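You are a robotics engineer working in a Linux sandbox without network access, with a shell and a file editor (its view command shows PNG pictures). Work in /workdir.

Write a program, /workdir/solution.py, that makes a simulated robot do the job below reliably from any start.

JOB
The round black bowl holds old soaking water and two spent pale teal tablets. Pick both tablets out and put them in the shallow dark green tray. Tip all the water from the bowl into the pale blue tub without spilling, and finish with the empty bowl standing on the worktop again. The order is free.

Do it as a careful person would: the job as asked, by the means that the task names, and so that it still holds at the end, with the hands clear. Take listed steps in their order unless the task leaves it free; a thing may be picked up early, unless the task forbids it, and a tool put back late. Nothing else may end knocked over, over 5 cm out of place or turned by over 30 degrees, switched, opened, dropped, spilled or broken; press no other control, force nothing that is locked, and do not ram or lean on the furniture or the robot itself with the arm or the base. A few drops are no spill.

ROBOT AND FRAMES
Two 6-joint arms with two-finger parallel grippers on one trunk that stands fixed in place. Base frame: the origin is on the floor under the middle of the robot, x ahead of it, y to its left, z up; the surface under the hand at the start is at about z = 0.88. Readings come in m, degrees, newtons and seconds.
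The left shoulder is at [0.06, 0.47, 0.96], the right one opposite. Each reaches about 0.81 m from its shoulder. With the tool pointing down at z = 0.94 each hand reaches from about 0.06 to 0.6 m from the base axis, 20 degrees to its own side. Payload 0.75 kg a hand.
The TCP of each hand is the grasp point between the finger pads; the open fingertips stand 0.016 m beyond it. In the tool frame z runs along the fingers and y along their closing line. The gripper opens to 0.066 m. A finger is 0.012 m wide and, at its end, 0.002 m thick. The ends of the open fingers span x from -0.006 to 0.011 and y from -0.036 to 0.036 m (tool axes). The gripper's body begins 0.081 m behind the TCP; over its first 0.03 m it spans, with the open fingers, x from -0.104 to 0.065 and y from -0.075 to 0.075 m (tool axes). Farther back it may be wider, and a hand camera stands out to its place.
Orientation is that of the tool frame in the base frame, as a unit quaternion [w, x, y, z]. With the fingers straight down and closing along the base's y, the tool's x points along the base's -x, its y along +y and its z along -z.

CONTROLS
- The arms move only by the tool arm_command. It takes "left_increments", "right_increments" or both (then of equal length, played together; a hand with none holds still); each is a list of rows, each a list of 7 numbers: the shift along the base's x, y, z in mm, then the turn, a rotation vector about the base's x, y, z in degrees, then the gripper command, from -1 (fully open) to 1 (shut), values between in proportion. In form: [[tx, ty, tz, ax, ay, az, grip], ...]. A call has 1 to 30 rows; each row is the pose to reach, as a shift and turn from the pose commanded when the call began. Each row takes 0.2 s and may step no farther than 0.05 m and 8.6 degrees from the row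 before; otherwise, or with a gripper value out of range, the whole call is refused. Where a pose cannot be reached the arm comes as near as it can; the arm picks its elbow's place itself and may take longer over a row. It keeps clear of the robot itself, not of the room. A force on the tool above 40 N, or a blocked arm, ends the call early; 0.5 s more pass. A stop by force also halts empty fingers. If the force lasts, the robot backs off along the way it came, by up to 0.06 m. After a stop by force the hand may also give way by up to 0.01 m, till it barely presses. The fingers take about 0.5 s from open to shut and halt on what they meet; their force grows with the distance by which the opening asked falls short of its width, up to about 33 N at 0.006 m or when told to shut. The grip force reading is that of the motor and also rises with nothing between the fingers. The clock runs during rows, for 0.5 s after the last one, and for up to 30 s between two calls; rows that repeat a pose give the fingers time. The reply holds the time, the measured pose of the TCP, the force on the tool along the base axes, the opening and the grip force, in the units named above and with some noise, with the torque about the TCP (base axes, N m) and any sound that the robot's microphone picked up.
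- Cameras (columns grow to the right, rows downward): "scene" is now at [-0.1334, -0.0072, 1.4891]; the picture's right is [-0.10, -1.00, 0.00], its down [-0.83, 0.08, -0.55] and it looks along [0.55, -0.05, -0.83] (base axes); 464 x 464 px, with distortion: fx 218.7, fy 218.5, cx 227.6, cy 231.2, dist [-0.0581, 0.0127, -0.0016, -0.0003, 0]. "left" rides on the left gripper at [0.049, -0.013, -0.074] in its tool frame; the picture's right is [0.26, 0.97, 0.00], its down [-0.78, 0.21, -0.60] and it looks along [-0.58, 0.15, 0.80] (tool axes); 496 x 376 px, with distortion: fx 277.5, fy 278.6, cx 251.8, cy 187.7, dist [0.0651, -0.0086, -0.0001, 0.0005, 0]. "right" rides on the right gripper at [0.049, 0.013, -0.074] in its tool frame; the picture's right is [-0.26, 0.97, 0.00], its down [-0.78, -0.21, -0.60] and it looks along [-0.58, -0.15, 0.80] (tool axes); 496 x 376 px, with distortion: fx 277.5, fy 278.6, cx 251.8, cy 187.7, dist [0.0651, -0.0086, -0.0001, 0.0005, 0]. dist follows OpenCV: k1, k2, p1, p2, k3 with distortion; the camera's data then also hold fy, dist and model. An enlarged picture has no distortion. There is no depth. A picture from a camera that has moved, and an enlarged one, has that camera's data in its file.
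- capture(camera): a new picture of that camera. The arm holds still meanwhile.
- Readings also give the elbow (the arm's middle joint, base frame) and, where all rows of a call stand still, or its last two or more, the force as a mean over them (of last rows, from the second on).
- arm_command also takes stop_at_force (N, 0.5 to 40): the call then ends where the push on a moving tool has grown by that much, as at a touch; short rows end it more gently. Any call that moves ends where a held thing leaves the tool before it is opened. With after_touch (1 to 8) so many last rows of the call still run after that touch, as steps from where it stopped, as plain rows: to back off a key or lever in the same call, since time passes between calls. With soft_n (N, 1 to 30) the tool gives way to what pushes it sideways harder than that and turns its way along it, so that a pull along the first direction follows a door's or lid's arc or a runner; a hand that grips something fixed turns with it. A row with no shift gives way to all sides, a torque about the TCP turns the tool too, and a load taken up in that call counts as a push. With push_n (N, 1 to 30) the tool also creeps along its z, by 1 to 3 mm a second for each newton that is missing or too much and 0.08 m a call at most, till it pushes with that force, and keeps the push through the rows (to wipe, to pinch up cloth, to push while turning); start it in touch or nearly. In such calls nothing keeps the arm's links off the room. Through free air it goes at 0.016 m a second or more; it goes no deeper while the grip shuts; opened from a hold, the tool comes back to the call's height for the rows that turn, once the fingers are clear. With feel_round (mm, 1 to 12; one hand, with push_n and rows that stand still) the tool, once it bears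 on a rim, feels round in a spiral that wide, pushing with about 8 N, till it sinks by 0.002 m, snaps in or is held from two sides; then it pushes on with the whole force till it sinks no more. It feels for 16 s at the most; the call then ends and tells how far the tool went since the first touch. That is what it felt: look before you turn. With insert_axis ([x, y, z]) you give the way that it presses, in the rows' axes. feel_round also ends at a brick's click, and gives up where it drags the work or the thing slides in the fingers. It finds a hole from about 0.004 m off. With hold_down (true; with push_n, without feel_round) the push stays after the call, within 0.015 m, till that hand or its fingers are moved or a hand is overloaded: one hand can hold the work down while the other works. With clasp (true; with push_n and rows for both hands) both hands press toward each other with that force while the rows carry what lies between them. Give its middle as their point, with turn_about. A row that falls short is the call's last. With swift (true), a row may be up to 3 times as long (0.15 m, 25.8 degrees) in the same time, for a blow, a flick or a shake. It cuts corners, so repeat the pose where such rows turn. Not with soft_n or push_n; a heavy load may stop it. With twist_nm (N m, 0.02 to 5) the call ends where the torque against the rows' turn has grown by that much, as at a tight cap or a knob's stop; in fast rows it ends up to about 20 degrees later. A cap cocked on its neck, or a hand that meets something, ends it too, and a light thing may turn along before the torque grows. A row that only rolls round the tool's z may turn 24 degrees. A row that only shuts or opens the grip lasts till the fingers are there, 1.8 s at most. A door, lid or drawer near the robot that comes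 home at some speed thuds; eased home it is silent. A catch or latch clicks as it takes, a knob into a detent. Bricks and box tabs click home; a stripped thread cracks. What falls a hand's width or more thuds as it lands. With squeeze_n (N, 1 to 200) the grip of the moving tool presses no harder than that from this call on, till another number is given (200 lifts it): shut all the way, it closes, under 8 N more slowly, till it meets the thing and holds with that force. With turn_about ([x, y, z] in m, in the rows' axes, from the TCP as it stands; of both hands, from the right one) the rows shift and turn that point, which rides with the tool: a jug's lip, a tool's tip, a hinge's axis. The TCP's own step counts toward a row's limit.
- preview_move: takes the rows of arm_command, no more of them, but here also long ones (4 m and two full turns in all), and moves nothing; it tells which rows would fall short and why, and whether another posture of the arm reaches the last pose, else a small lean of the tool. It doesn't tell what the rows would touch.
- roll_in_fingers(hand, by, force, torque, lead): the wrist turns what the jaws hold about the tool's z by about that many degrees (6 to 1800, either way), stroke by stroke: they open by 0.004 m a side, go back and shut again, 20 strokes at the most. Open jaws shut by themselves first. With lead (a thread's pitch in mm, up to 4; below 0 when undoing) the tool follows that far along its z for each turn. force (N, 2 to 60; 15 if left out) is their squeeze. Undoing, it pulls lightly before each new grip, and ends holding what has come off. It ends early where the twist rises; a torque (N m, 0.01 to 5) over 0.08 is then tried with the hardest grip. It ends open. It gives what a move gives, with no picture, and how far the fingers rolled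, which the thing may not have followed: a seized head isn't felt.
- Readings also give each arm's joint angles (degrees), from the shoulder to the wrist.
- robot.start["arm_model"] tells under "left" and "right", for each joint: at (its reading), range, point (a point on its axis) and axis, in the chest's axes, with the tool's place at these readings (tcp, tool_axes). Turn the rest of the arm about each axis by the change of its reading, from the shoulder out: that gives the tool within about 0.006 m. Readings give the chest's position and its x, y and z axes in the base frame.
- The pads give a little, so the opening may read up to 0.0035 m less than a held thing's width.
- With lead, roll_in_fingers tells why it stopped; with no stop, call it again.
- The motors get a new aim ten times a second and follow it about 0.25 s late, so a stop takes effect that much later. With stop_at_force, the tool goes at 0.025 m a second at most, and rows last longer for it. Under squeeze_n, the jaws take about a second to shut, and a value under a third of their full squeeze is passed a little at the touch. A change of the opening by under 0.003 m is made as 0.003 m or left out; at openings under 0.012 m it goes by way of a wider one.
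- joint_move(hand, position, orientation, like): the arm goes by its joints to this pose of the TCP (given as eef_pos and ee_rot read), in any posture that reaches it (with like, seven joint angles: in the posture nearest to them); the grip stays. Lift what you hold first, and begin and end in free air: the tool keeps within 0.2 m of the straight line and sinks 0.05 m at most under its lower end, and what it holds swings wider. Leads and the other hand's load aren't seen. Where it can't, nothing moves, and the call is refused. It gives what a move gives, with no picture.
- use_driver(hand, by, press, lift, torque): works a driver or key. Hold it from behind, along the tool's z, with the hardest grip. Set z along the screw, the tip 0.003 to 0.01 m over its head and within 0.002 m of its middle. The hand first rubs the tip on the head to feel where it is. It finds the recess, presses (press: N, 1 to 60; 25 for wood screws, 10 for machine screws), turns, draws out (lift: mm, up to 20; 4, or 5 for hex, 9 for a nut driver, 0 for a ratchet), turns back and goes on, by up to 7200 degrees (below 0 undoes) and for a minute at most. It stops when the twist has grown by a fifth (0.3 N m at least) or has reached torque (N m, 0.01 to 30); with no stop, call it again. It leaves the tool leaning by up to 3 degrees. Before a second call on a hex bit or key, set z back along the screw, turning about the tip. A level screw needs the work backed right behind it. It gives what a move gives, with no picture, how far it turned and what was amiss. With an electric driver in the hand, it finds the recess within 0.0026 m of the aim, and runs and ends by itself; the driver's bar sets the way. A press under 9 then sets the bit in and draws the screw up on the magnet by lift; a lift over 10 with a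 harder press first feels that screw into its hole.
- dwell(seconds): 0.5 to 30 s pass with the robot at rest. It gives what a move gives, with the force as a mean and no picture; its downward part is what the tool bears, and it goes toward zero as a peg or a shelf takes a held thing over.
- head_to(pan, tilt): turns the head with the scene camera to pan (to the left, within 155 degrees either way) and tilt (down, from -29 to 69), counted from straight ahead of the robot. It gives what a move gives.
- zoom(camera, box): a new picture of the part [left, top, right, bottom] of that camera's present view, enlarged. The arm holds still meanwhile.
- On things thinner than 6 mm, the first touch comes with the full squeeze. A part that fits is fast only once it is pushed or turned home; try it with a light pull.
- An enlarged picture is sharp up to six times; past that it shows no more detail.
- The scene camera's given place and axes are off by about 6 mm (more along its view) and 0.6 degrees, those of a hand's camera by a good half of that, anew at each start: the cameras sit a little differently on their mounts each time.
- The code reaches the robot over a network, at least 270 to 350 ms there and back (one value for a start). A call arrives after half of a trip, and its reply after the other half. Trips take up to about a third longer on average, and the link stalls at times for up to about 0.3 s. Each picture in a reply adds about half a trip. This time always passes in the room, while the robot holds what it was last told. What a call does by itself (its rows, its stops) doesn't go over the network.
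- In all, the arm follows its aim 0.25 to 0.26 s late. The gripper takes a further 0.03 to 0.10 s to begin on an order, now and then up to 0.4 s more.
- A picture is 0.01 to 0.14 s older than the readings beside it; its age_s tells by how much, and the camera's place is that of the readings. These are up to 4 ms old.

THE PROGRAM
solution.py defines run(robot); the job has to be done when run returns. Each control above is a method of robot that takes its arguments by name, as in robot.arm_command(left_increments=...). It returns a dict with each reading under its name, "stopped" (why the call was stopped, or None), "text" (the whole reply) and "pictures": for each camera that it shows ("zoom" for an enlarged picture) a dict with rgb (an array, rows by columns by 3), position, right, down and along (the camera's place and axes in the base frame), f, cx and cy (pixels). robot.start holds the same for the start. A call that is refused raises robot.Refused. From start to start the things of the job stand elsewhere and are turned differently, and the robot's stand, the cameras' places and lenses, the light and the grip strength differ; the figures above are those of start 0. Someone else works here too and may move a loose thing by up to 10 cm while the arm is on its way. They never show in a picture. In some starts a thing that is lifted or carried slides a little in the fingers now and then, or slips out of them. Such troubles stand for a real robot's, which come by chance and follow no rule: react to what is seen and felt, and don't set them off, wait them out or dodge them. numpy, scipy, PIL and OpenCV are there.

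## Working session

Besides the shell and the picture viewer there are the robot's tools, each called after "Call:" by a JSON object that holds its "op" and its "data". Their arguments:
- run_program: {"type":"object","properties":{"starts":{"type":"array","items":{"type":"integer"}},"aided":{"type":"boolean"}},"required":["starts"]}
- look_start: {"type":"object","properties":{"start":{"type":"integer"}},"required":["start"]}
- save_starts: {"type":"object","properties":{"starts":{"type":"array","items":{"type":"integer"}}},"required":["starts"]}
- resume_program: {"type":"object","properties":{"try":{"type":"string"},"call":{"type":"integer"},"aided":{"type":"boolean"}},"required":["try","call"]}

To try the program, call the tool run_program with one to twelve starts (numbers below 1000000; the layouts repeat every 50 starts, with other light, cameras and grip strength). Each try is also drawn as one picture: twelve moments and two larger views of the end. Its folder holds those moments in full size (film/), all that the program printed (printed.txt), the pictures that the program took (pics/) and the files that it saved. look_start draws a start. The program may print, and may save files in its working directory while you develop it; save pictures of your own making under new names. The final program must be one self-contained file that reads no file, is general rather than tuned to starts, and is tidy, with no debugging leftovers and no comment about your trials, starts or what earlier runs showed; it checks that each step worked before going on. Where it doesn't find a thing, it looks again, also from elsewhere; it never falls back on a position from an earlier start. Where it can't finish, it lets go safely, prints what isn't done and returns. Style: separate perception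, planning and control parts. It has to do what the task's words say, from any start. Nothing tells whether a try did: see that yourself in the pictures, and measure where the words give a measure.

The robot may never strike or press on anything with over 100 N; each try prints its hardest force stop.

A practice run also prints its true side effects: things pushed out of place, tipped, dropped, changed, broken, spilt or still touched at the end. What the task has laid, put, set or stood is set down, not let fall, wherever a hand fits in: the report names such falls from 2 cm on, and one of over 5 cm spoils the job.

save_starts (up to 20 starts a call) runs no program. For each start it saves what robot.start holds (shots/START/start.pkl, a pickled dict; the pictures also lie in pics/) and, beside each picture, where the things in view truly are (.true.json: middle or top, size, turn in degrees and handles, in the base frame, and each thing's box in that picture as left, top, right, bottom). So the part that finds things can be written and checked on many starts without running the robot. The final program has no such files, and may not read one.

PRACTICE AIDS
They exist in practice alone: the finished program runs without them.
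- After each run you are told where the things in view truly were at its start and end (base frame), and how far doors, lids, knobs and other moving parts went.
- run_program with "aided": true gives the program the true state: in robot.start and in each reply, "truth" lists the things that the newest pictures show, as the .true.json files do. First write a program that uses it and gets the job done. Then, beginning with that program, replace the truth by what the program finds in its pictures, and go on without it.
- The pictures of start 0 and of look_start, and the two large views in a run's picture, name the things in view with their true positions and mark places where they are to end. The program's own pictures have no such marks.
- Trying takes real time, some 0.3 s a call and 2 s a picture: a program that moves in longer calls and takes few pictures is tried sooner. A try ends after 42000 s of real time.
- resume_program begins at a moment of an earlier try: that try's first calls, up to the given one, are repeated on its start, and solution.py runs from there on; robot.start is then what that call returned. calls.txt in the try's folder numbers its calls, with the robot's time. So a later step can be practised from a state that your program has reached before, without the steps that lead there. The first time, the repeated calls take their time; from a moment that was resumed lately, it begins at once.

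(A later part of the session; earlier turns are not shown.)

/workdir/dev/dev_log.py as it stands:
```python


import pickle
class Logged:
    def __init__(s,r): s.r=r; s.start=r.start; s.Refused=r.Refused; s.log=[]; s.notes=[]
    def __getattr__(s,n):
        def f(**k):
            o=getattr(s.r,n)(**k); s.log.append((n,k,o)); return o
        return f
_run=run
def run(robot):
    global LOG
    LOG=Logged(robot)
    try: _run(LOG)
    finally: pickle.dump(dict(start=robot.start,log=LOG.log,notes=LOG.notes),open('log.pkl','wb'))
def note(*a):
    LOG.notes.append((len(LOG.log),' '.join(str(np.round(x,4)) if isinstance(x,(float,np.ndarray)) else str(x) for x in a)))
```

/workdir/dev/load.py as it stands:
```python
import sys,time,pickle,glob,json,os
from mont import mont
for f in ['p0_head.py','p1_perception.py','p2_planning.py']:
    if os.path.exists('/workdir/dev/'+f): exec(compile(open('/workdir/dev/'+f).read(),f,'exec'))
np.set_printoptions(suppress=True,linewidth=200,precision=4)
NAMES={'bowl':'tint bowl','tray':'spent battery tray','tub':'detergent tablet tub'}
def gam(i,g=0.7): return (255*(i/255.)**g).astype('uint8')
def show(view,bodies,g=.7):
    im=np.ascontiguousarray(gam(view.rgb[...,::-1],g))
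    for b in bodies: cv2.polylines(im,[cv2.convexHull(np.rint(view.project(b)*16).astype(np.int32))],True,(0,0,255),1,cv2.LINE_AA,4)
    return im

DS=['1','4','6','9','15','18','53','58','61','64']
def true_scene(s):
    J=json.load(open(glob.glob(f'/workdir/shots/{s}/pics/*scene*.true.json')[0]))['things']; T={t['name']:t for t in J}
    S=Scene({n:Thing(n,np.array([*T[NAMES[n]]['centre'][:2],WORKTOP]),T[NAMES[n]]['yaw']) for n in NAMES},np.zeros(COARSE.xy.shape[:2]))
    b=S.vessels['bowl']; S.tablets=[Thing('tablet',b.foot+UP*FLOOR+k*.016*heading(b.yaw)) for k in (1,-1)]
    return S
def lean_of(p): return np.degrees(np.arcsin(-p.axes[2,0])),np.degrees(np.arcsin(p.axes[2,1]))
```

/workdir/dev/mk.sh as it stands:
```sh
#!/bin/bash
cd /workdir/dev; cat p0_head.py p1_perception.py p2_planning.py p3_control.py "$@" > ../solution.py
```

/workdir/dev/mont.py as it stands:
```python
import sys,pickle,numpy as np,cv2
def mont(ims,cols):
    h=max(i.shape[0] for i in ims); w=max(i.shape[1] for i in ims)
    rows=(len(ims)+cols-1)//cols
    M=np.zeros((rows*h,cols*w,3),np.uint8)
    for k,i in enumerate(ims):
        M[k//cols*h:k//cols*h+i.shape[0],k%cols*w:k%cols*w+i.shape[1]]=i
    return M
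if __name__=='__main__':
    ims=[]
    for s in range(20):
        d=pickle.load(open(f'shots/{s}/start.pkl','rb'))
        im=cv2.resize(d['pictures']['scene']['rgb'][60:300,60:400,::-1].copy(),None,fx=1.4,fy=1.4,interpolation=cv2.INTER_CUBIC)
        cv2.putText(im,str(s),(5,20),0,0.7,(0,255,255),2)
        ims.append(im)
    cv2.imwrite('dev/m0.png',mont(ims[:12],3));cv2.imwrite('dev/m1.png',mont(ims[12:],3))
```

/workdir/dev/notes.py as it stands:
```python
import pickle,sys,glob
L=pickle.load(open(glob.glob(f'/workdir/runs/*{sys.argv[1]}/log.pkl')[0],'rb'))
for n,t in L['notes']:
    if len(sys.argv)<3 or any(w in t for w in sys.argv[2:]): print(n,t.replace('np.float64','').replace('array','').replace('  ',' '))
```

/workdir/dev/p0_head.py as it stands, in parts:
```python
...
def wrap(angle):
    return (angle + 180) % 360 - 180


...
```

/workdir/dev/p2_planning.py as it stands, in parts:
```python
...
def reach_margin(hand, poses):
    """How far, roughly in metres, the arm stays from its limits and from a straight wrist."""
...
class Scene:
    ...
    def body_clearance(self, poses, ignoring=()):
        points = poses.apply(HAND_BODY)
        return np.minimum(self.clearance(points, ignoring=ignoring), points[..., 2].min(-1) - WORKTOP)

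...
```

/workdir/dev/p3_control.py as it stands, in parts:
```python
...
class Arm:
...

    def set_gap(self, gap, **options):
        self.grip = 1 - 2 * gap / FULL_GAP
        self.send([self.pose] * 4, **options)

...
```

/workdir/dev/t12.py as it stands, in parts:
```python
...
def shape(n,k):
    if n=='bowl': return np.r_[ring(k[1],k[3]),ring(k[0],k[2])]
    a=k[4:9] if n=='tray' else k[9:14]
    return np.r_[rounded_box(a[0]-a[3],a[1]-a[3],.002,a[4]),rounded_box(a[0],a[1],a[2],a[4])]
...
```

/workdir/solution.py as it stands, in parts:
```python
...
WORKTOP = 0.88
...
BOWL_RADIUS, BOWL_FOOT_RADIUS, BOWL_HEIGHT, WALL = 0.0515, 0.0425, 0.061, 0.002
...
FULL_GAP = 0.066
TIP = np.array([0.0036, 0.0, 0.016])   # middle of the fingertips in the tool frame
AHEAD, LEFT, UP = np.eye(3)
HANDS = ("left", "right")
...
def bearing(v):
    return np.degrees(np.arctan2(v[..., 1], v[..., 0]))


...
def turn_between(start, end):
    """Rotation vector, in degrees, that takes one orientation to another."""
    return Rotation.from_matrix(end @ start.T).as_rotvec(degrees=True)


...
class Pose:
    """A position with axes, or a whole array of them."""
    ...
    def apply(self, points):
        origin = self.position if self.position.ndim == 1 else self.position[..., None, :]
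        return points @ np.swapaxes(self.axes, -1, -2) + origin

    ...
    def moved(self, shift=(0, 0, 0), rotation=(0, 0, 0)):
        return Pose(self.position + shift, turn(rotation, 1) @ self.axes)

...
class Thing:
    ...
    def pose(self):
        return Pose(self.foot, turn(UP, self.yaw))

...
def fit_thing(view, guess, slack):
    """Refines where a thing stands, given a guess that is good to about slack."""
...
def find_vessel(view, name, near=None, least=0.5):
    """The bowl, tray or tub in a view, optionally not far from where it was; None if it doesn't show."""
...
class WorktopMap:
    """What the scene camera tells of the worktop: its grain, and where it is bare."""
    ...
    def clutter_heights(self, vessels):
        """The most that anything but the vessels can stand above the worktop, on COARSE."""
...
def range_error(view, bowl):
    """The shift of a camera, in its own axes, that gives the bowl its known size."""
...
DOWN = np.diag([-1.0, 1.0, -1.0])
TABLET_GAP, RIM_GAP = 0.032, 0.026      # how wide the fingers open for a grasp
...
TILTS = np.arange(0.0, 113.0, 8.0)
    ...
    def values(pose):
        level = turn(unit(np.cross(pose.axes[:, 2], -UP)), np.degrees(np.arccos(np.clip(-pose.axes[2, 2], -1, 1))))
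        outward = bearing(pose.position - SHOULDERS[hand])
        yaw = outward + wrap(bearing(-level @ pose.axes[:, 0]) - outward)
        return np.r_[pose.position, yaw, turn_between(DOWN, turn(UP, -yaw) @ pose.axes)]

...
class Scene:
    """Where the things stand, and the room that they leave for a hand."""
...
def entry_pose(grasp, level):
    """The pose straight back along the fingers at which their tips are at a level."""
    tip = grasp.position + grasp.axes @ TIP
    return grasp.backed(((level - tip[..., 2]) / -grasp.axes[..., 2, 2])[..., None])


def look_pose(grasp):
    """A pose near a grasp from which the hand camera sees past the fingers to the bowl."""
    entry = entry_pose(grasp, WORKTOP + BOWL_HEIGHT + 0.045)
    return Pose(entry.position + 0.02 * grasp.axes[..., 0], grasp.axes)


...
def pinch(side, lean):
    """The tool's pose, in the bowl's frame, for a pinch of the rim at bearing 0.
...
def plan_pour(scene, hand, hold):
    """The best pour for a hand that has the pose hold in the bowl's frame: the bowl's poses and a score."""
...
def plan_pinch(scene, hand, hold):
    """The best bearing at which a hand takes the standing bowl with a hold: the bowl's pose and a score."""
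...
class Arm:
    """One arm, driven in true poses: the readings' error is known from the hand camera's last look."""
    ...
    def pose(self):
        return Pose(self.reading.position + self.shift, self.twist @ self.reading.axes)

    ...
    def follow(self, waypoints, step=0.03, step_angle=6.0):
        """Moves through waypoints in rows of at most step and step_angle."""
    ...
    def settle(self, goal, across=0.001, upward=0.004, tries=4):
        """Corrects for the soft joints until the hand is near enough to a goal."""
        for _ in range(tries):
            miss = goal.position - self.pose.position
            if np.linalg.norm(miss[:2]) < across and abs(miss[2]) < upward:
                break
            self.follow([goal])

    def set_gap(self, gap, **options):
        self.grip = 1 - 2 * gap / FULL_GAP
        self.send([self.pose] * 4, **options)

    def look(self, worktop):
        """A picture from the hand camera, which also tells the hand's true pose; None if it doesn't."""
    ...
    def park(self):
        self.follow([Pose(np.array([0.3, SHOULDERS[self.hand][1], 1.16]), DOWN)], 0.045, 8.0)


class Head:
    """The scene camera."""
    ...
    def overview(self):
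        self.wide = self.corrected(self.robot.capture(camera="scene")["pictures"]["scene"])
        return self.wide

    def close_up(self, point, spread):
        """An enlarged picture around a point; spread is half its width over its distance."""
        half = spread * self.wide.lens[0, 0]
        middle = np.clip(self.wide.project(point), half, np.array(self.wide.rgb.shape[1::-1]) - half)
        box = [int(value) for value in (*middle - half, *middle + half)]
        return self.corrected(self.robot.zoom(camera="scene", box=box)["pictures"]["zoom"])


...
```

Call:
{"op": "run_program", "data": {"starts": [0], "aided": true}}

```text
start 0: the program ran to its end; ended at 132 s after 89 calls; force stops 0; side effects: none; picture: runs/007_start0/film.png
truly, at the start (base frame, m): cleaning tablet middle [0.317, 0.102, 0.888], turned -173.0 degrees; spent battery tray middle [0.547, 0.082, 0.895], turned 158.0 degrees; cleaning tablet middle [0.349, 0.106, 0.888], turned -173.0 degrees; tint bowl middle [0.333, 0.104, 0.91], turned -173.0 degrees; detergent tablet tub middle [0.44, -0.108, 0.897], turned -45.0 degrees; brush cup middle [0.448, -0.53, 0.928], turned 0.0 degrees; powder brush middle [0.42, -0.65, 0.888], turned 0.0 degrees; powder brush middle [0.42, -0.685, 0.888], turned 0.0 degrees; comb middle [0.583, -0.45, 0.883], turned -90.0 degrees; press-on nail holder middle [0.578, 0.28, 0.894], turned -90.0 degrees
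truly, at the end (base frame, m): cleaning tablet middle [0.574, 0.05, 0.887], turned 136.0 degrees; spent battery tray middle [0.543, 0.079, 0.895], turned 159.0 degrees; cleaning tablet middle [0.543, 0.082, 0.887], turned -14.0 degrees; tint bowl middle [0.332, 0.104, 0.91], turned -173.0 degrees; detergent tablet tub middle [0.44, -0.108, 0.897], turned -45.0 degrees; brush cup middle [0.448, -0.53, 0.928], turned 0.0 degrees; powder brush middle [0.42, -0.65, 0.888], turned 0.0 degrees; powder brush middle [0.42, -0.685, 0.888], turned 0.0 degrees; comb middle [0.583, -0.45, 0.883], turned -90.0 degrees; nail polish cap middle [0.596, 0.615, 0.936], turned -63.0 degrees; nail lamp middle [0.623, 0.46, 0.922], turned -90.0 degrees; nail polish bottle middle [0.596, 0.615, 0.905], turned -63.0 degrees; nail polish cap middle [0.608, 0.66, 0.936], turned -72.0 degrees; press-on nail holder middle [0.578, 0.28, 0.894], turned -90.0 degrees
truly, parts that move: nail lamp start button slides from 0 (shut) to 3 (open) mm: -0 at the start, -0 to -0 on the way, -0 at the end; heated hair brush switch slides from 0 (shut) to 13 (open) mm: -0 at the start, -0 to -0 on the way, -0 at the end; powder compact lid turns from 0 (shut) to 125 (open) degrees: -0 at the start, -0 to -0 on the way, -0 at the end; make-up mirror head turns from 0 (shut) to 30 (open) degrees: 0 at the start, 0 to 0 on the way, 0 at the end; scrub disc turns from 0 (shut) to 360 (open) degrees: -0 at the start, -0 to -0 on the way, -0 at the end; brush washer start button slides from 0 (shut) to 3 (open) mm: -0 at the start, -0 to -0 on the way, -0 at the end; make-up mirror switch slides from 0 (shut) to 13 (open) mm: 0 at the start, 0 to 0 on the way, 0 at the end; right vanity bench cupboard door turns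 from 0 (shut) to 94 (open) degrees: 0 at the start, 0 to 0 on the way, 0 at the end
```

```bash
cd /workdir/dev; python notes.py 007_start0
```

```text
10 look [-0.0011 0.0009 0.  ] [-1.3848 2.3817 -0.5595] mount [-0.0014 -0.0034 0.0027] 0.561 bowl [0.3353 0.1032 0.88 ] 0.5116 [(([0.3503, 0.1036, 0.885 ]), (0.79)), (([0.3172, 0.1006, 0.885 ]), (0.57))]
12 look [-0.0014 0.002 -0.0011] [-1.0309 2.4305 -0.0764] mount [-0.0014 -0.0034 0.0027] 0.561 bowl [0.3332 0.1025 0.88 ] 0.5933 [(([0.3476, 0.1041, 0.885 ]), (0.66)), (([0.3151, 0.0999, 0.885 ]), (0.6))]
12 grasp [0.3479 0.1041 0.885 ] 0.0024
13 entry tip [0.3405 0.1046 0.9554] F [ 11.1 -15.9  3.5] gap 0.0321 0.1 None
14 settled tip [0.3387 0.1033 0.9528] F [ 10.5 -15.4  3.3] gap 0.0321 0.0 None
15 low tip [0.3427 0.1016 0.9182] F [ 1.7 -3.8 6.4] gap 0.0321 0.0 None
19 settled tip [0.3453 0.1029 0.9021] F [-9. 13.3 -3.6] gap 0.0321 0.1 None
20 relook tip [0.3449 0.1025 0.9023] F [-9. 13.3 -3.6] gap 0.0321 0.1 None
21 down tip [0.3464 0.1015 0.9025] F [-1.5 0.8 4.8] gap 0.0321 0.0 None
22 down tip [0.3459 0.1026 0.8996] F [ 2.3 -5.2 5. ] gap 0.0321 0.0 None
23 down tip [0.347 0.1034 0.8981] F [ 1.6 -3.3 4.8] gap 0.0321 0.1 None
24 down tip [0.3454 0.105 0.8941] F [ 1.4 -4.1 6. ] gap 0.0321 0.1 None
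25 down tip [0.3463 0.106 0.8899] F [-4.  6.8 2.9] gap 0.0321 0.0 None
26 down tip [0.3472 0.1046 0.8863] F [-5.8 6.7 2.7] gap 0.0321 0.1 None
27 down tip [0.3484 0.103 0.8856] F [-3.3 3.2 6.5] gap 0.0319 0.0 None
28 down tip [0.3489 0.1026 0.8854] F [ 0.5 -3.  9.3] gap 0.0319 0.1 None
29 shut tip [0.349 0.1024 0.8855] F [-3.8 4.2 6.5] gap 0.0225 9.0 None
31 up tip [0.3367 0.1056 0.9477] F [-1.  2.4 -9.1] gap 0.0225 8.9 None
32 up tip [0.337 0.1029 0.9711] F [ 1.6 -1.5 -6.9] gap 0.0225 8.6 None
33 place [0.5459 0.0818 0.885 ]
35 over tip [0.5474 0.0813 0.9652] F [-20.3 21.7 -8. ] gap 0.0225 8.2 None
36 True
36 look tip [0.5496 0.0833 0.9633] F [-20.3 21.7 -8. ] gap 0.0225 8.2 None
38 low tip [0.5459 0.0825 0.9046] F [ 4.5 -3.6 6.8] gap 0.0225 9.0 None
38 low tip [0.5459 0.0825 0.9046] F [ 4.5 -3.6 6.8] gap 0.0225 9.0 None
39 down tip [0.5455 0.0817 0.9019] F [ 1.6 -1.7 5.4] gap 0.0225 8.5 None
40 down tip [0.5452 0.0818 0.8989] F [ 3.8 -2.4 5.8] gap 0.0225 8.9 None
41 down tip [0.5452 0.0816 0.8953] F [ 5.7 -4.8 5. ] gap 0.0225 8.9 None
42 down tip [0.5454 0.0813 0.8938] F [ 4.8 -3.8 6.7] gap 0.0225 8.6 None
43 down tip [0.5454 0.0811 0.8905] F [ 4.5 -3.2 7.3] gap 0.0225 8.3 None
44 down tip [0.5452 0.0814 0.8877] F [ 6.7 -6.  6.6] gap 0.0225 9.1 None
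45 down tip [0.5455 0.0813 0.8857] F [-0.1 0.9 6.6] gap 0.0225 8.4 None
46 open tip [0.546 0.0809 0.8856] F [ 4.3 -3.8 7.9] gap 0.0356 0.0 None
51 look [-0.0003 0.0008 0.0017] [-1.5211 2.6722 -0.7521] mount [-0.0013 -0.0034 0.0023] 0.5995 bowl [0.3329 0.1067 0.88 ] 0.6054 [(([0.316 , 0.1041, 0.885 ]), (0.57))]
51 grasp [0.3157 0.1041 0.885 ] 0.0027
52 entry tip [0.3232 0.1042 0.9524] F [ 11.6 -16.7  2.1] gap 0.0476 0.0 None
54 settled tip [0.3272 0.1065 0.9532] F [-5.2 4.3 -7.1] gap 0.0326 0.0 None
55 low tip [0.3225 0.1053 0.9168] F [ 4.6 -5.2 6.2] gap 0.0326 0.0 None
56 settled tip [0.319 0.1045 0.9044] F [-1.5 2.6 3. ] gap 0.0326 0.1 None
57 relook tip [0.3194 0.1046 0.9041] F [-1.5 2.6 3. ] gap 0.0326 0.1 None
58 down tip [0.3181 0.1042 0.9012] F [-3.1 6.1 0.5] gap 0.0326 0.0 None
59 down tip [0.317 0.1039 0.8991] F [ 2.3 -0.9 5.8] gap 0.0326 0.1 None
60 down tip [0.3172 0.104 0.8968] F [ 1.4 -1.8 5.6] gap 0.0326 0.1 None
61 down tip [0.3172 0.1041 0.8933] F [ 3.6 -3.7 6.7] gap 0.0326 0.2 None
62 down tip [0.3158 0.105 0.89 ] F [ 3.2 -3.4 5.3] gap 0.0326 0.0 None
63 down tip [0.3165 0.1044 0.8872] F [ 3.1 -2.1 7.7] gap 0.0326 0.1 None
64 down tip [0.3164 0.1039 0.8859] F [ 4.8 -4.5 9.3] gap 0.0328 0.0 None
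65 down tip [0.3166 0.1035 0.8858] F [ 7.4 -7.2 14.6] gap 0.0328 0.4 None
66 shut tip [0.3164 0.1035 0.8858] F [ 4.6 -2.6 12.6] gap 0.0227 8.4 None
68 up tip [0.325 0.1052 0.9458] F [-2.4 1.4 -8.7] gap 0.0225 7.5 None
69 up tip [0.3304 0.1044 0.9713] F [-0.8 0.8 -9. ] gap 0.0225 8.7 None
70 place [0.5699 0.0503 0.885 ]
71 over tip [0.5702 0.0518 0.9774] F [-12.9  8.5 -0.4] gap 0.0225 8.5 None
72 True
72 look tip [0.5746 0.0538 0.9745] F [-12.9  8.5 -0.4] gap 0.0225 8.5 None
74 low tip [0.5703 0.0519 0.9051] F [ 5.3 -3.  6.5] gap 0.0225 8.1 None
76 low tip [0.5695 0.0503 0.8975] F [-14.9 12.4  0.9] gap 0.0225 8.3 None
77 down tip [0.5704 0.0494 0.8983] F [-5.3 4.9 3.7] gap 0.0225 8.0 None
78 down tip [0.5712 0.0487 0.8964] F [-1.6 1.5 5.3] gap 0.0225 8.0 None
79 down tip [0.5715 0.0484 0.8949] F [ 4.6 -4.2 5.7] gap 0.0225 8.7 None
80 down tip [0.572 0.0478 0.8925] F [ 2.6 -2.7 5.3] gap 0.0225 8.0 None
81 down tip [0.5723 0.0472 0.8912] F [ 7. -5.8 7. ] gap 0.0227 8.6 None
82 down tip [0.5725 0.0472 0.8896] F [ 5.7 -4.4 7.8] gap 0.0225 8.4 None
83 down tip [0.5728 0.047 0.8872] F [ 4. -4.9 7.9] gap 0.0225 8.4 None
84 open tip [0.573 0.0472 0.8869] F [ 4.9 -3.7 1.8] gap 0.0356 0.3 None
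```

```bash
cd /workdir/dev
cat > exp2.py <<'E'


def run(robot):
    arms={h:Arm(robot,h) for h in HANDS}; head=Head(robot)
    for a in arms.values(): a.park()
    robot.head_to(pan=0,tilt=47)
    wide=head.overview()
    V={n:find_vessel(wide,n) for n in ('bowl','tray','tub')}
    head.offset=range_error(head.close_up(V['bowl'].foot+.03*UP,.15),V['bowl'])
    M=WorktopMap([head.close_up(np.array([.45,y,WORKTOP]),.27) for y in (0,.3,-.3)]); head.bare=M.bare
    S=Scene(V,M.clutter_heights(V.values()))
    a=arms['right']
    def see():
        v=a.look(M); assert v is not None
        b=V['bowl']=fit_thing(v,V['bowl'],.008)
        note('look',a.shift,turn_between(np.eye(3),a.twist),'mount',a.mount.position-a.nominal.position,a.mount_support,'bowl',b.foot,b.support)
    def st(tag): note(tag,'tip',a.pose.apply(TIP),'F',np.array(a.reply[a.hand+'_force']),'gap',a.gap,a.reply[a.hand+'_finger_force'],a.reply['stopped'],a.reply[a.hand+'_joint angles'],[(t['centre'],t.get('tilt')) for t in a.reply['truth'] if t['name']=='tint bowl'])
    R=[]
    for side in (1,-1):
        for lean in range(0,61,10):
            H=pinch(side,lean); b,s1=plan_pinch(S,a.hand,H)
            if b is None: continue
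            p,s2=plan_pour(S,a.hand,H)
            if p is not None: R.append((s1+s2-.001*abs(lean),side,lean,H,b,p))
    _,side,lean,H,b,P=max(R,key=lambda r:r[0]); note(side,lean,bearing(b.axes[:,0]),bearing(P.axes[-1][:,2]))
    g=b@H; a.follow([Pose(np.array([.35,-.25,1.06]),DOWN)]); see()
    a.follow([look_pose(g).moved(.03*UP)]); st('look'); see()
    b=Pose(V['bowl'].foot,b.axes); g=b@H; note('grasp',g.apply(TIP))
    a.grip=1-2*RIM_GAP/FULL_GAP
    e=entry_pose(g,WORKTOP+BOWL_HEIGHT+.015); a.follow([e]); st('entry'); a.settle(e); st('settled')
    a.follow([g],.01); st('in'); a.settle(g,.002,.002); st('settled'); a.look(M); st('relook')
    a.set_gap(0,squeeze_n=25); st('shut'); robot.capture(camera=a.hand); head.close_up(V['bowl'].foot,.15)
    up=g.moved(.06*UP); a.follow([up],.01); st('up'); a.settle(up,.005,.008); st('up'); robot.capture(camera=a.hand); head.close_up(V['bowl'].foot,.15)
    T=P@H
    a.follow([T[0]],.02,5); a.settle(T[0],.004,.005); st('over'); robot.capture(camera=a.hand); head.close_up(V['tub'].foot+.05*UP,.2)
    for i in (4,6,7,8,9,10,12,14):
        a.follow([T[i]],.01,2); a.settle(T[i],.005,.006); head.close_up(V['tub'].foot+.05*UP,.2); robot.capture(camera=a.hand); st('tilt %d'%TILTS[i])
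    robot.dwell(seconds=3)
    a.follow(list(T[::-1]),.02,6); a.follow([up],.02,5); a.settle(up,.003,.005); st('back'); head.close_up(V['bowl'].foot,.15)
    a.follow([g.moved(.012*UP)],.01); a.settle(g.moved(.012*UP),.002,.004); st('low')
    for i in range(6):
        a.follow([a.pose.moved(-.003*UP)]); st('down')
    a.set_gap(RIM_GAP); st('open'); a.follow([e],.01); a.follow([e.moved(.05*UP)]); a.set_gap(FULL_GAP); a.look(M)
    a.park(); head.close_up(V['bowl'].foot+.03*UP,.15); head.close_up(V['tub'].foot,.15)
E
./mk.sh exp2.py dev_log.py
```

```text
(no output)
```

Call:
{"op": "run_program", "data": {"starts": [0], "aided": true}}

```text
start 0: the program crashed; ended at 32 s after 20 calls; force stops 1, the hardest at 40 N; side effects: tint bowl is still touched; picture: runs/008_start0/film.png
truly, at the start (base frame, m): cleaning tablet middle [0.317, 0.102, 0.888], turned -173.0 degrees; spent battery tray middle [0.547, 0.082, 0.895], turned 158.0 degrees; cleaning tablet middle [0.349, 0.106, 0.888], turned -173.0 degrees; tint bowl middle [0.333, 0.104, 0.91], turned -173.0 degrees; detergent tablet tub middle [0.44, -0.108, 0.897], turned -45.0 degrees; brush cup middle [0.448, -0.53, 0.928], turned 0.0 degrees; powder brush middle [0.42, -0.65, 0.888], turned 0.0 degrees; powder brush middle [0.42, -0.685, 0.888], turned 0.0 degrees; comb middle [0.583, -0.45, 0.883], turned -90.0 degrees; press-on nail holder middle [0.578, 0.28, 0.894], turned -90.0 degrees
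truly, at the end (base frame, m): cleaning tablet middle [0.315, 0.133, 0.888], turned -174.0 degrees; spent battery tray middle [0.547, 0.082, 0.895], turned 158.0 degrees; cleaning tablet middle [0.347, 0.137, 0.889], turned -174.0 degrees; tint bowl middle [0.331, 0.136, 0.91], turned -174.0 degrees; detergent tablet tub middle [0.44, -0.108, 0.897], turned -45.0 degrees; press-on nail holder middle [0.578, 0.28, 0.894], turned -90.0 degrees; nail lamp start button middle [0.593, 0.415, 0.968], slid to -0.0 (shut 0.0, open 0.003); press-on nail holder middle [0.633, 0.28, 0.894], turned -90.0 degrees; nail polish cap middle [0.596, 0.615, 0.936], turned -63.0 degrees; heated hair brush middle [0.598, -0.18, 0.901], turned -90.0 degrees; nail lamp middle [0.623, 0.46, 0.922], turned -90.0 degrees; heat mat middle [0.598, -0.18, 0.881], turned -90.0 degrees; nail polish bottle middle [0.596, 0.615, 0.905], turned -63.0 degrees; powder compact lid middle [0.703, 0.03, 0.895], turned to -0.0 degrees (shut 0.0, open 125.0); nail polish cap middle [0.608, 0.66, 0.936], turned -72.0 degrees; powder compact middle [0.703, 0.03, 0.885], turned -82.0 degrees
truly, parts that move: nail lamp start button slides from 0 (shut) to 3 (open) mm: -0 at the start, -0 to -0 on the way, -0 at the end; heated hair brush switch slides from 0 (shut) to 13 (open) mm: -0 at the start, -0 to -0 on the way, -0 at the end; felt bit turns from 0 (shut) to 360 (open) degrees: -0 at the start, -0 to -0 on the way, -0 at the end; powder compact lid turns from 0 (shut) to 125 (open) degrees: -0 at the start, -0 to -0 on the way, -0 at the end
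Traceback (most recent call last):
  File "solution.py", line 834, in run
    try: _run(LOG)
         ~~~~^^^^^
  File "solution.py", line 807, in run
    a.follow([g],.01); st('in'); a.settle(g,.002,.002); st('settled'); a.look(M); st('relook')
                                 ~~~~~~~~^^^^^^^^^^^^^
  File "solution.py", line 732, in settle
    self.follow([goal])
    ~~~~~~~~~~~^^^^^^^^
  File "solution.py", line 723, in follow
    raise Trouble(f"the {self.hand} arm was stopped: {self.reply['stopped']}")
<run_path>.Trouble: the right arm was stopped: stopped in row 2 (right hand): the force on the tool passed its limit at 40 N (the readings are from after the stop); the commanded pose is now the measured one
```

```bash
cd /workdir/dev; python notes.py 008_start0; cat > pics.py <<'E'
import pickle,sys,glob,cv2,numpy as np
from mont import mont
L=pickle.load(open(glob.glob(f'/workdir/runs/*{sys.argv[1]}/log.pkl')[0],'rb'))
lo,hi=int(sys.argv[2]),int(sys.argv[3]); cams=sys.argv[4].split(','); sc=float(sys.argv[5]) if len(sys.argv)>5 else .8
ims=[]
for i,(n,k,o) in enumerate(L['log']):
    for c,p in o['pictures'].items():
        if lo<=i+1<=hi and (c in cams or cams==['all']):
            im=cv2.resize((255*(p['rgb'][...,::-1]/255.)**.75).astype('uint8'),None,fx=sc,fy=sc,interpolation=cv2.INTER_AREA); cv2.putText(im,str(i+1),(4,18),0,.6,(0,255,255),2); ims.append(im)
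cv2.imwrite('/workdir/dev/v.png',mont(ims,min(len(ims),int(1900/ims[0].shape[1]),int(np.ceil(len(ims)**.5*1.3)))))
E
python pics.py 008_start0 12 200 zoom
```

```text
8 1 50 -160.0 135.0
10 look [ 0.0059 -0.0012 -0.0002] [-3.3749 -0.7208 2.1474] mount [-0.0005 0.0013 0.0013] 0.6222 bowl [0.334 0.1036 0.88 ] 0.0
11 look tip [0.3095 0.0095 0.9988] F [-10.6 -10.7 -1.1] gap 0.0659 0.0 None [48.5, 15.4, 0.0, 94.6, 58.6, 49.0, -95.7] [([0.333, 0.104, 0.91], 0)]
12 look [-0.0043 -0.0007 -0.0073] [-1.7351 -2.0243 3.4217] mount [-0.0005 0.0013 0.0013] 0.6222 bowl [0.3331 0.1006 0.88 ] 0.54
12 grasp [0.2849 0.0984 0.917 ]
13 entry tip [0.2969 0.0494 0.9567] F [ -7.6 -13.2 -0.1] gap 0.026 0.2 None [52.2, 22.8, 0.0, 89.8, 59.1, 44.6, -94.2] [([0.333, 0.104, 0.91], 0)]
16 settled tip [0.2962 0.0531 0.9554] F [2. 2.7 2.9] gap 0.026 0.1 None [52.9, 23.1, 0.0, 89.6, 58.7, 43.4, -92.9] [([0.333, 0.104, 0.91], 0)]
17 in tip [0.2874 0.0996 0.9381] F [ -4.5 -12.7 11.9] gap 0.0262 1.3 None [56.8, 29.9, 0.0, 82.9, 61.2, 39.5, -93.7] [([0.331, 0.133, 0.91], 0)]Traceback (most recent call last):
  File "/workdir/dev/pics.py", line 10, in <module>
    cv2.imwrite('/workdir/dev/v.png',mont(ims,min(len(ims),int(1900/ims[0].shape[1]),int(np.ceil(len(ims)**.5*1.3)))))
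                                                                    ~~~^^^
IndexError: list index out of range
```

View /workdir/dev/v.png

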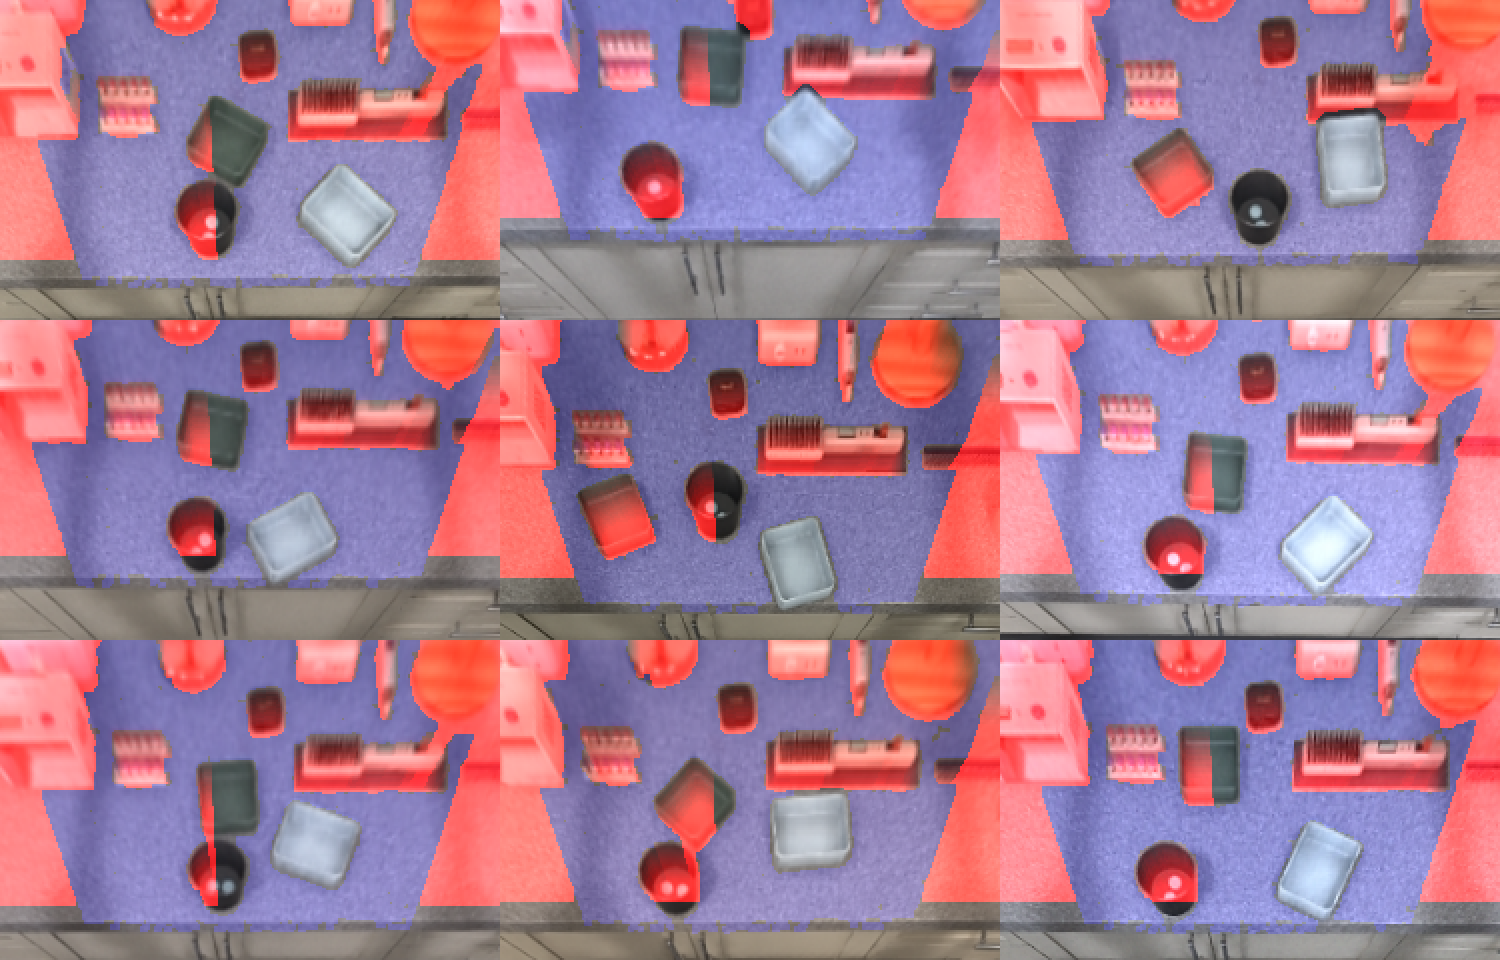

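```bash
cd /workdir/runs/008_start0; ls film; python -c "
import cv2;print(cv2.imread('film.png').shape)"
```

```text
00_0s.png
01_5s.png
02_5s.png
03_5s.png
04_11s.png
05_11s.png
06_19s.png
07_19s.png
08_24s.png
09_30s.png
10_30s.png
11_32s.png
(1000, 1280, 3)
```

View /workdir/runs/008_start0/film.png

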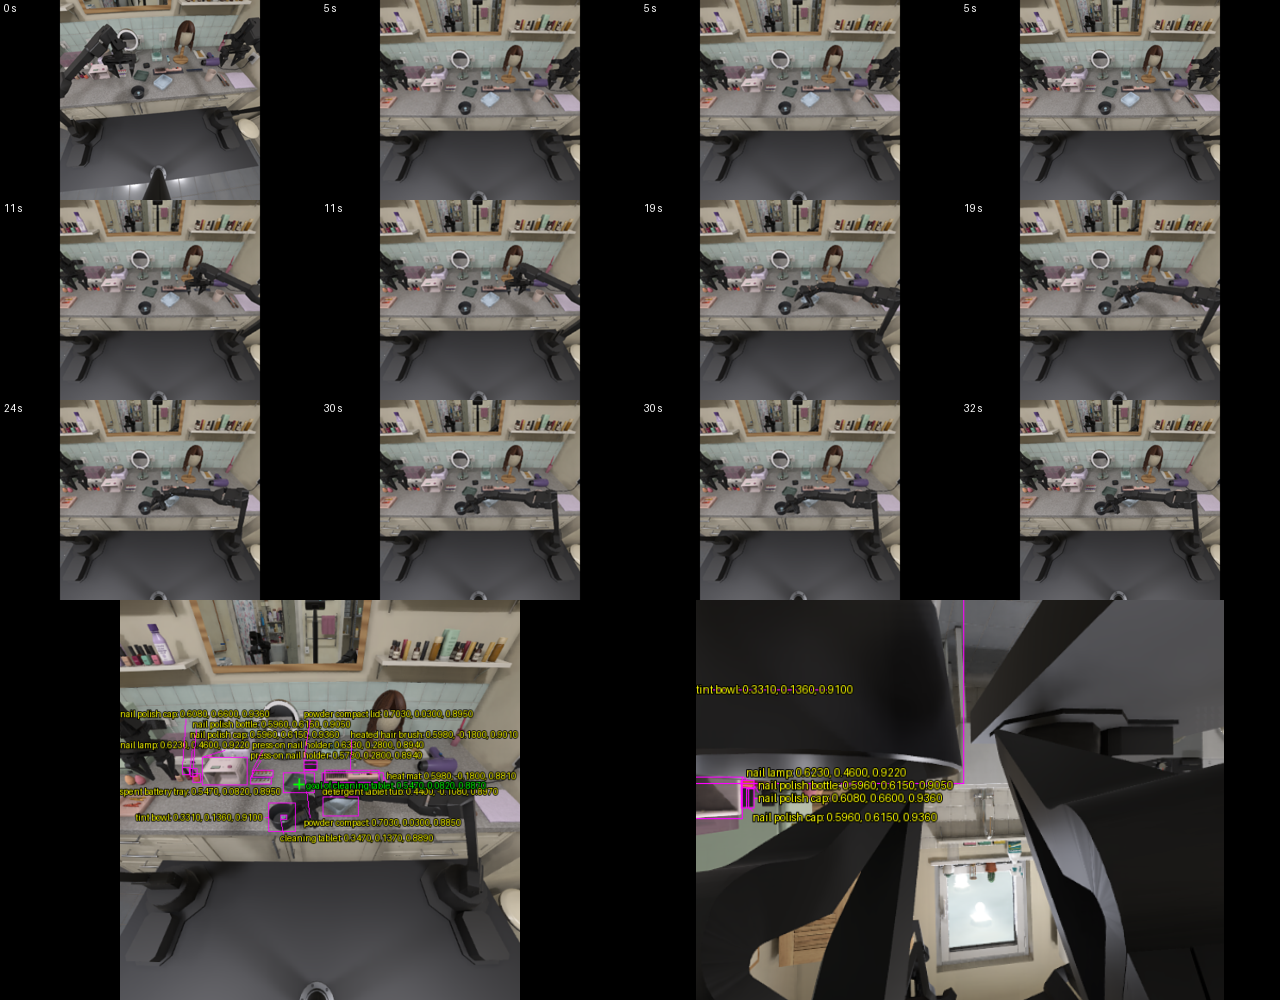

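```bash
cd /workdir/dev
cat > t19.py <<'E'
from load import *
for s in range(20):
    S=true_scene(s); o=[]
    for lean in (-20,-10,0,10,20,30):
        R=[]
        for h in HANDS:
          for side in (1,-1):
            H=pinch(side,lean); b,s1=plan_pinch(S,h,H)
            if b is None: continue
            p,s2=plan_pour(S,h,H)
            if p is not None: R.append((s1+s2,h,side,reach_margin(h,b@H),reach_margin(h,p@H).min(),S.body_clearance(p@H,['bowl']).min(),bearing(p.axes[-1][:,2]),wrap(bearing(p.axes[-1][:,2])-bearing(p.axes[0][:,0]))))
        r=max(R,default=None)
        o.append(' '*30 if r is None else '%s%2d m%3.0f pm%3.0f c%3.0f %4.0f %4.0f'%(r[1][0],r[2],r[3]*1e3,r[4]*1e3,r[5]*1e3,r[6],r[7]))
    print('%2d'%s,*o,sep='|')
E
python t19.py
```

```text
 0|r-1 m 41 pm 35 c 26  135  -90|                              |                              |                              |r-1 m 35 pm 45 c 30  135  165|r 1 m 54 pm 53 c 32  -45 -150
 1|r-1 m 51 pm 33 c 42  165 -135|r-1 m 53 pm 41 c 33  165 -135|r-1 m 44 pm 40 c 31  180  165|r 1 m 50 pm 51 c 34  -75 -165|r 1 m 60 pm 50 c 40  -60 -165|r 1 m 59 pm 46 c 48  -45 -135
 2|                              |                              |                              |                              |                              |r 1 m 28 pm 59 c 44  -60 -150
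 3|r-1 m 46 pm 49 c 44  150  -90|r 1 m 56 pm 52 c 26  -75  105|r-1 m 54 pm 36 c 34  165 -150|r-1 m 59 pm 37 c 39  150 -180|r-1 m 57 pm 55 c 41  150  165|r-1 m 57 pm 65 c 47  150  150
 4|                              |                              |                              |                              |                              |                              
 5|r-1 m 39 pm 61 c 44  165  -90|                              |                              |                              |r-1 m 34 pm 52 c 34  150  165|r-1 m 57 pm 66 c 44  150  150
 6|r 1 m 67 pm 52 c 45  -75  105|r-1 m 31 pm 53 c 26  150 -105|r 1 m 60 pm 35 c 37  -75  150|r 1 m 69 pm 45 c 38  -75 -180|r 1 m 58 pm 51 c 41  -75 -165|r 1 m 67 pm 55 c 49  -60 -135
 7|r-1 m 47 pm 53 c 44  150  -90|r-1 m 26 pm 54 c 39  165 -120|                              |                              |r-1 m 42 pm 54 c 42  150  150|r-1 m 58 pm 50 c 45  135  135
 8|                              |                              |                              |                              |                              |r-1 m 33 pm 58 c 37  150  165
 9|r-1 m 45 pm 63 c 40  165  -90|r-1 m 24 pm 49 c 26  165 -105|                              |                              |r 1 m 41 pm 57 c 27  -60 -180|r 1 m 53 pm 67 c 33  -45 -150
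10|                              |                              |                              |                              |                              |r 1 m 36 pm 51 c 45  -45 -165
11|                              |                              |                              |                              |                              |r-1 m 31 pm 51 c 37  150  120
12|                              |                              |                              |                              |                              |r 1 m 33 pm 49 c 36  -45 -135
13|r-1 m 53 pm 49 c 32  165 -105|r-1 m 41 pm 51 c 23  165 -120|r-1 m 58 pm 42 c 24  165 -180|r 1 m 60 pm 48 c 39  -75 -150|r 1 m 56 pm 48 c 45  -60 -150|r 1 m 59 pm 65 c 49  -60 -135
14|r 1 m 41 pm 54 c 42  -60   90|                              |                              |                              |r 1 m 36 pm 52 c 38  -75 -150|r-1 m 55 pm 55 c 37  150  120
15|r 1 m 48 pm 54 c 44  -60   90|r 1 m 27 pm 49 c 35  -60  105|                              |                              |r 1 m 42 pm 59 c 42  -60 -165|r 1 m 54 pm 65 c 46  -45 -135
16|                              |                              |                              |                              |                              |r-1 m 43 pm 66 c 50  150  135
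17|r-1 m 56 pm 53 c 44  165  -90|r-1 m 36 pm 46 c 41  180 -135|r-1 m 26 pm 46 c 35  180 -150|r-1 m 33 pm 52 c 32  180 -180|r-1 m 51 pm 57 c 44  165  150|r-1 m 59 pm 56 c 50  165  135
18|r-1 m 36 pm 55 c 33  165 -105|                              |                              |                              |r 1 m 32 pm 53 c 27  -60 -180|r-1 m 54 pm 53 c 37  150  120
19|r-1 m 42 pm 40 c 39  -60 -105|                              |                              |                              |r-1 m 37 pm 57 c 37  165  165|r-1 m 57 pm 56 c 45  150  135
```

```bash
cd /workdir/dev; python - <<'E'
s=open('p3_control.py').read()
s=s.replace('''    def set_gap(self''','''    def creep(self, goal, way, until, step=0.006):
        """Goes down the line through a goal along a way in short steps, till it is until above the goal."""
        for _ in range(int((self.pose.position[2] - goal.position[2] - until) / step) + 8):
            height = self.pose.position[2] - goal.position[2]
            if height < until + 0.001:
                return True
            self.follow([goal.moved(way / way[2] * max(height - step, until - 0.001))])
        return False

    def set_gap(self''')
open('p3_control.py','w').write(s)
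s=open('exp2.py').read()
s=s.replace('range(0,61,10)','(30,)')
s=s.replace("e=entry_pose(g,WORKTOP+BOWL_HEIGHT+.015); a.follow([e]); st('entry'); a.settle(e); st('settled')","e=g.moved(.045*UP); a.follow([e]); st('entry')")
s=s.replace("a.follow([g],.01); st('in'); a.settle(g,.002,.002); st('settled')","a.creep(g,UP,.03); st('rim'); a.creep(g,UP,0); st('in')")
open('exp2.py','w').write(s)
E
./mk.sh exp2.py dev_log.py
```

```text
(no output)
```

Call:
{"op": "run_program", "data": {"starts": [0], "aided": true}}

```text
start 0: the program ran to its end; ended at 123 s after 85 calls; force stops 0; side effects: none; picture: runs/009_start0/film.png
truly, at the start (base frame, m): cleaning tablet middle [0.317, 0.102, 0.888], turned -173.0 degrees; spent battery tray middle [0.547, 0.082, 0.895], turned 158.0 degrees; cleaning tablet middle [0.349, 0.106, 0.888], turned -173.0 degrees; tint bowl middle [0.333, 0.104, 0.91], turned -173.0 degrees; detergent tablet tub middle [0.44, -0.108, 0.897], turned -45.0 degrees; brush cup middle [0.448, -0.53, 0.928], turned 0.0 degrees; powder brush middle [0.42, -0.65, 0.888], turned 0.0 degrees; powder brush middle [0.42, -0.685, 0.888], turned 0.0 degrees; comb middle [0.583, -0.45, 0.883], turned -90.0 degrees; press-on nail holder middle [0.578, 0.28, 0.894], turned -90.0 degrees
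truly, at the end (base frame, m): cleaning tablet middle [0.412, -0.064, 0.887], turned -26.0 degrees; spent battery tray middle [0.547, 0.082, 0.895], turned 158.0 degrees; cleaning tablet middle [0.416, -0.084, 0.891], turned 174.0 degrees; tint bowl middle [0.329, 0.103, 0.91], turned -168.0 degrees; detergent tablet tub middle [0.44, -0.108, 0.897], turned -45.0 degrees; brush cup middle [0.448, -0.53, 0.928], turned 0.0 degrees; nail lamp start button middle [0.593, 0.415, 0.968], slid to -0.0 (shut 0.0, open 0.003); powder brush middle [0.42, -0.65, 0.888], turned 0.0 degrees; powder brush middle [0.42, -0.685, 0.888], turned 0.0 degrees; nail polish cap middle [0.596, 0.615, 0.936], turned -63.0 degrees; nail lamp middle [0.623, 0.46, 0.922], turned -90.0 degrees; comb middle [0.583, -0.45, 0.883], turned -90.0 degrees; nail polish bottle middle [0.596, 0.615, 0.905], turned -63.0 degrees; nail polish cap middle [0.608, 0.66, 0.936], turned -72.0 degrees; press-on nail holder middle [0.578, 0.28, 0.894], turned -90.0 degrees; nail polish cap middle [0.596, 0.705, 0.936], turned -81.0 degrees
truly, parts that move: nail lamp start button slides from 0 (shut) to 3 (open) mm: -0 at the start, -0 to -0 on the way, -0 at the end; heated hair brush switch slides from 0 (shut) to 13 (open) mm: -0 at the start, -0 to -0 on the way, -0 at the end; felt bit turns from 0 (shut) to 360 (open) degrees: -0 at the start, -0 to -0 on the way, -0 at the end; powder compact lid turns from 0 (shut) to 125 (open) degrees: -0 at the start, -0 to -0 on the way, -0 at the end; brush washer start button slides from 0 (shut) to 3 (open) mm: -0 at the start, -0 to -0 on the way, -0 at the end; scrub disc turns from 0 (shut) to 360 (open) degrees: -0 at the start, -0 to -0 on the way, -0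 at the end; nail buffer switch slides from 0 (shut) to 13 (open) mm: 0 at the start, 0 to 0 on the way, 0 at the end
```

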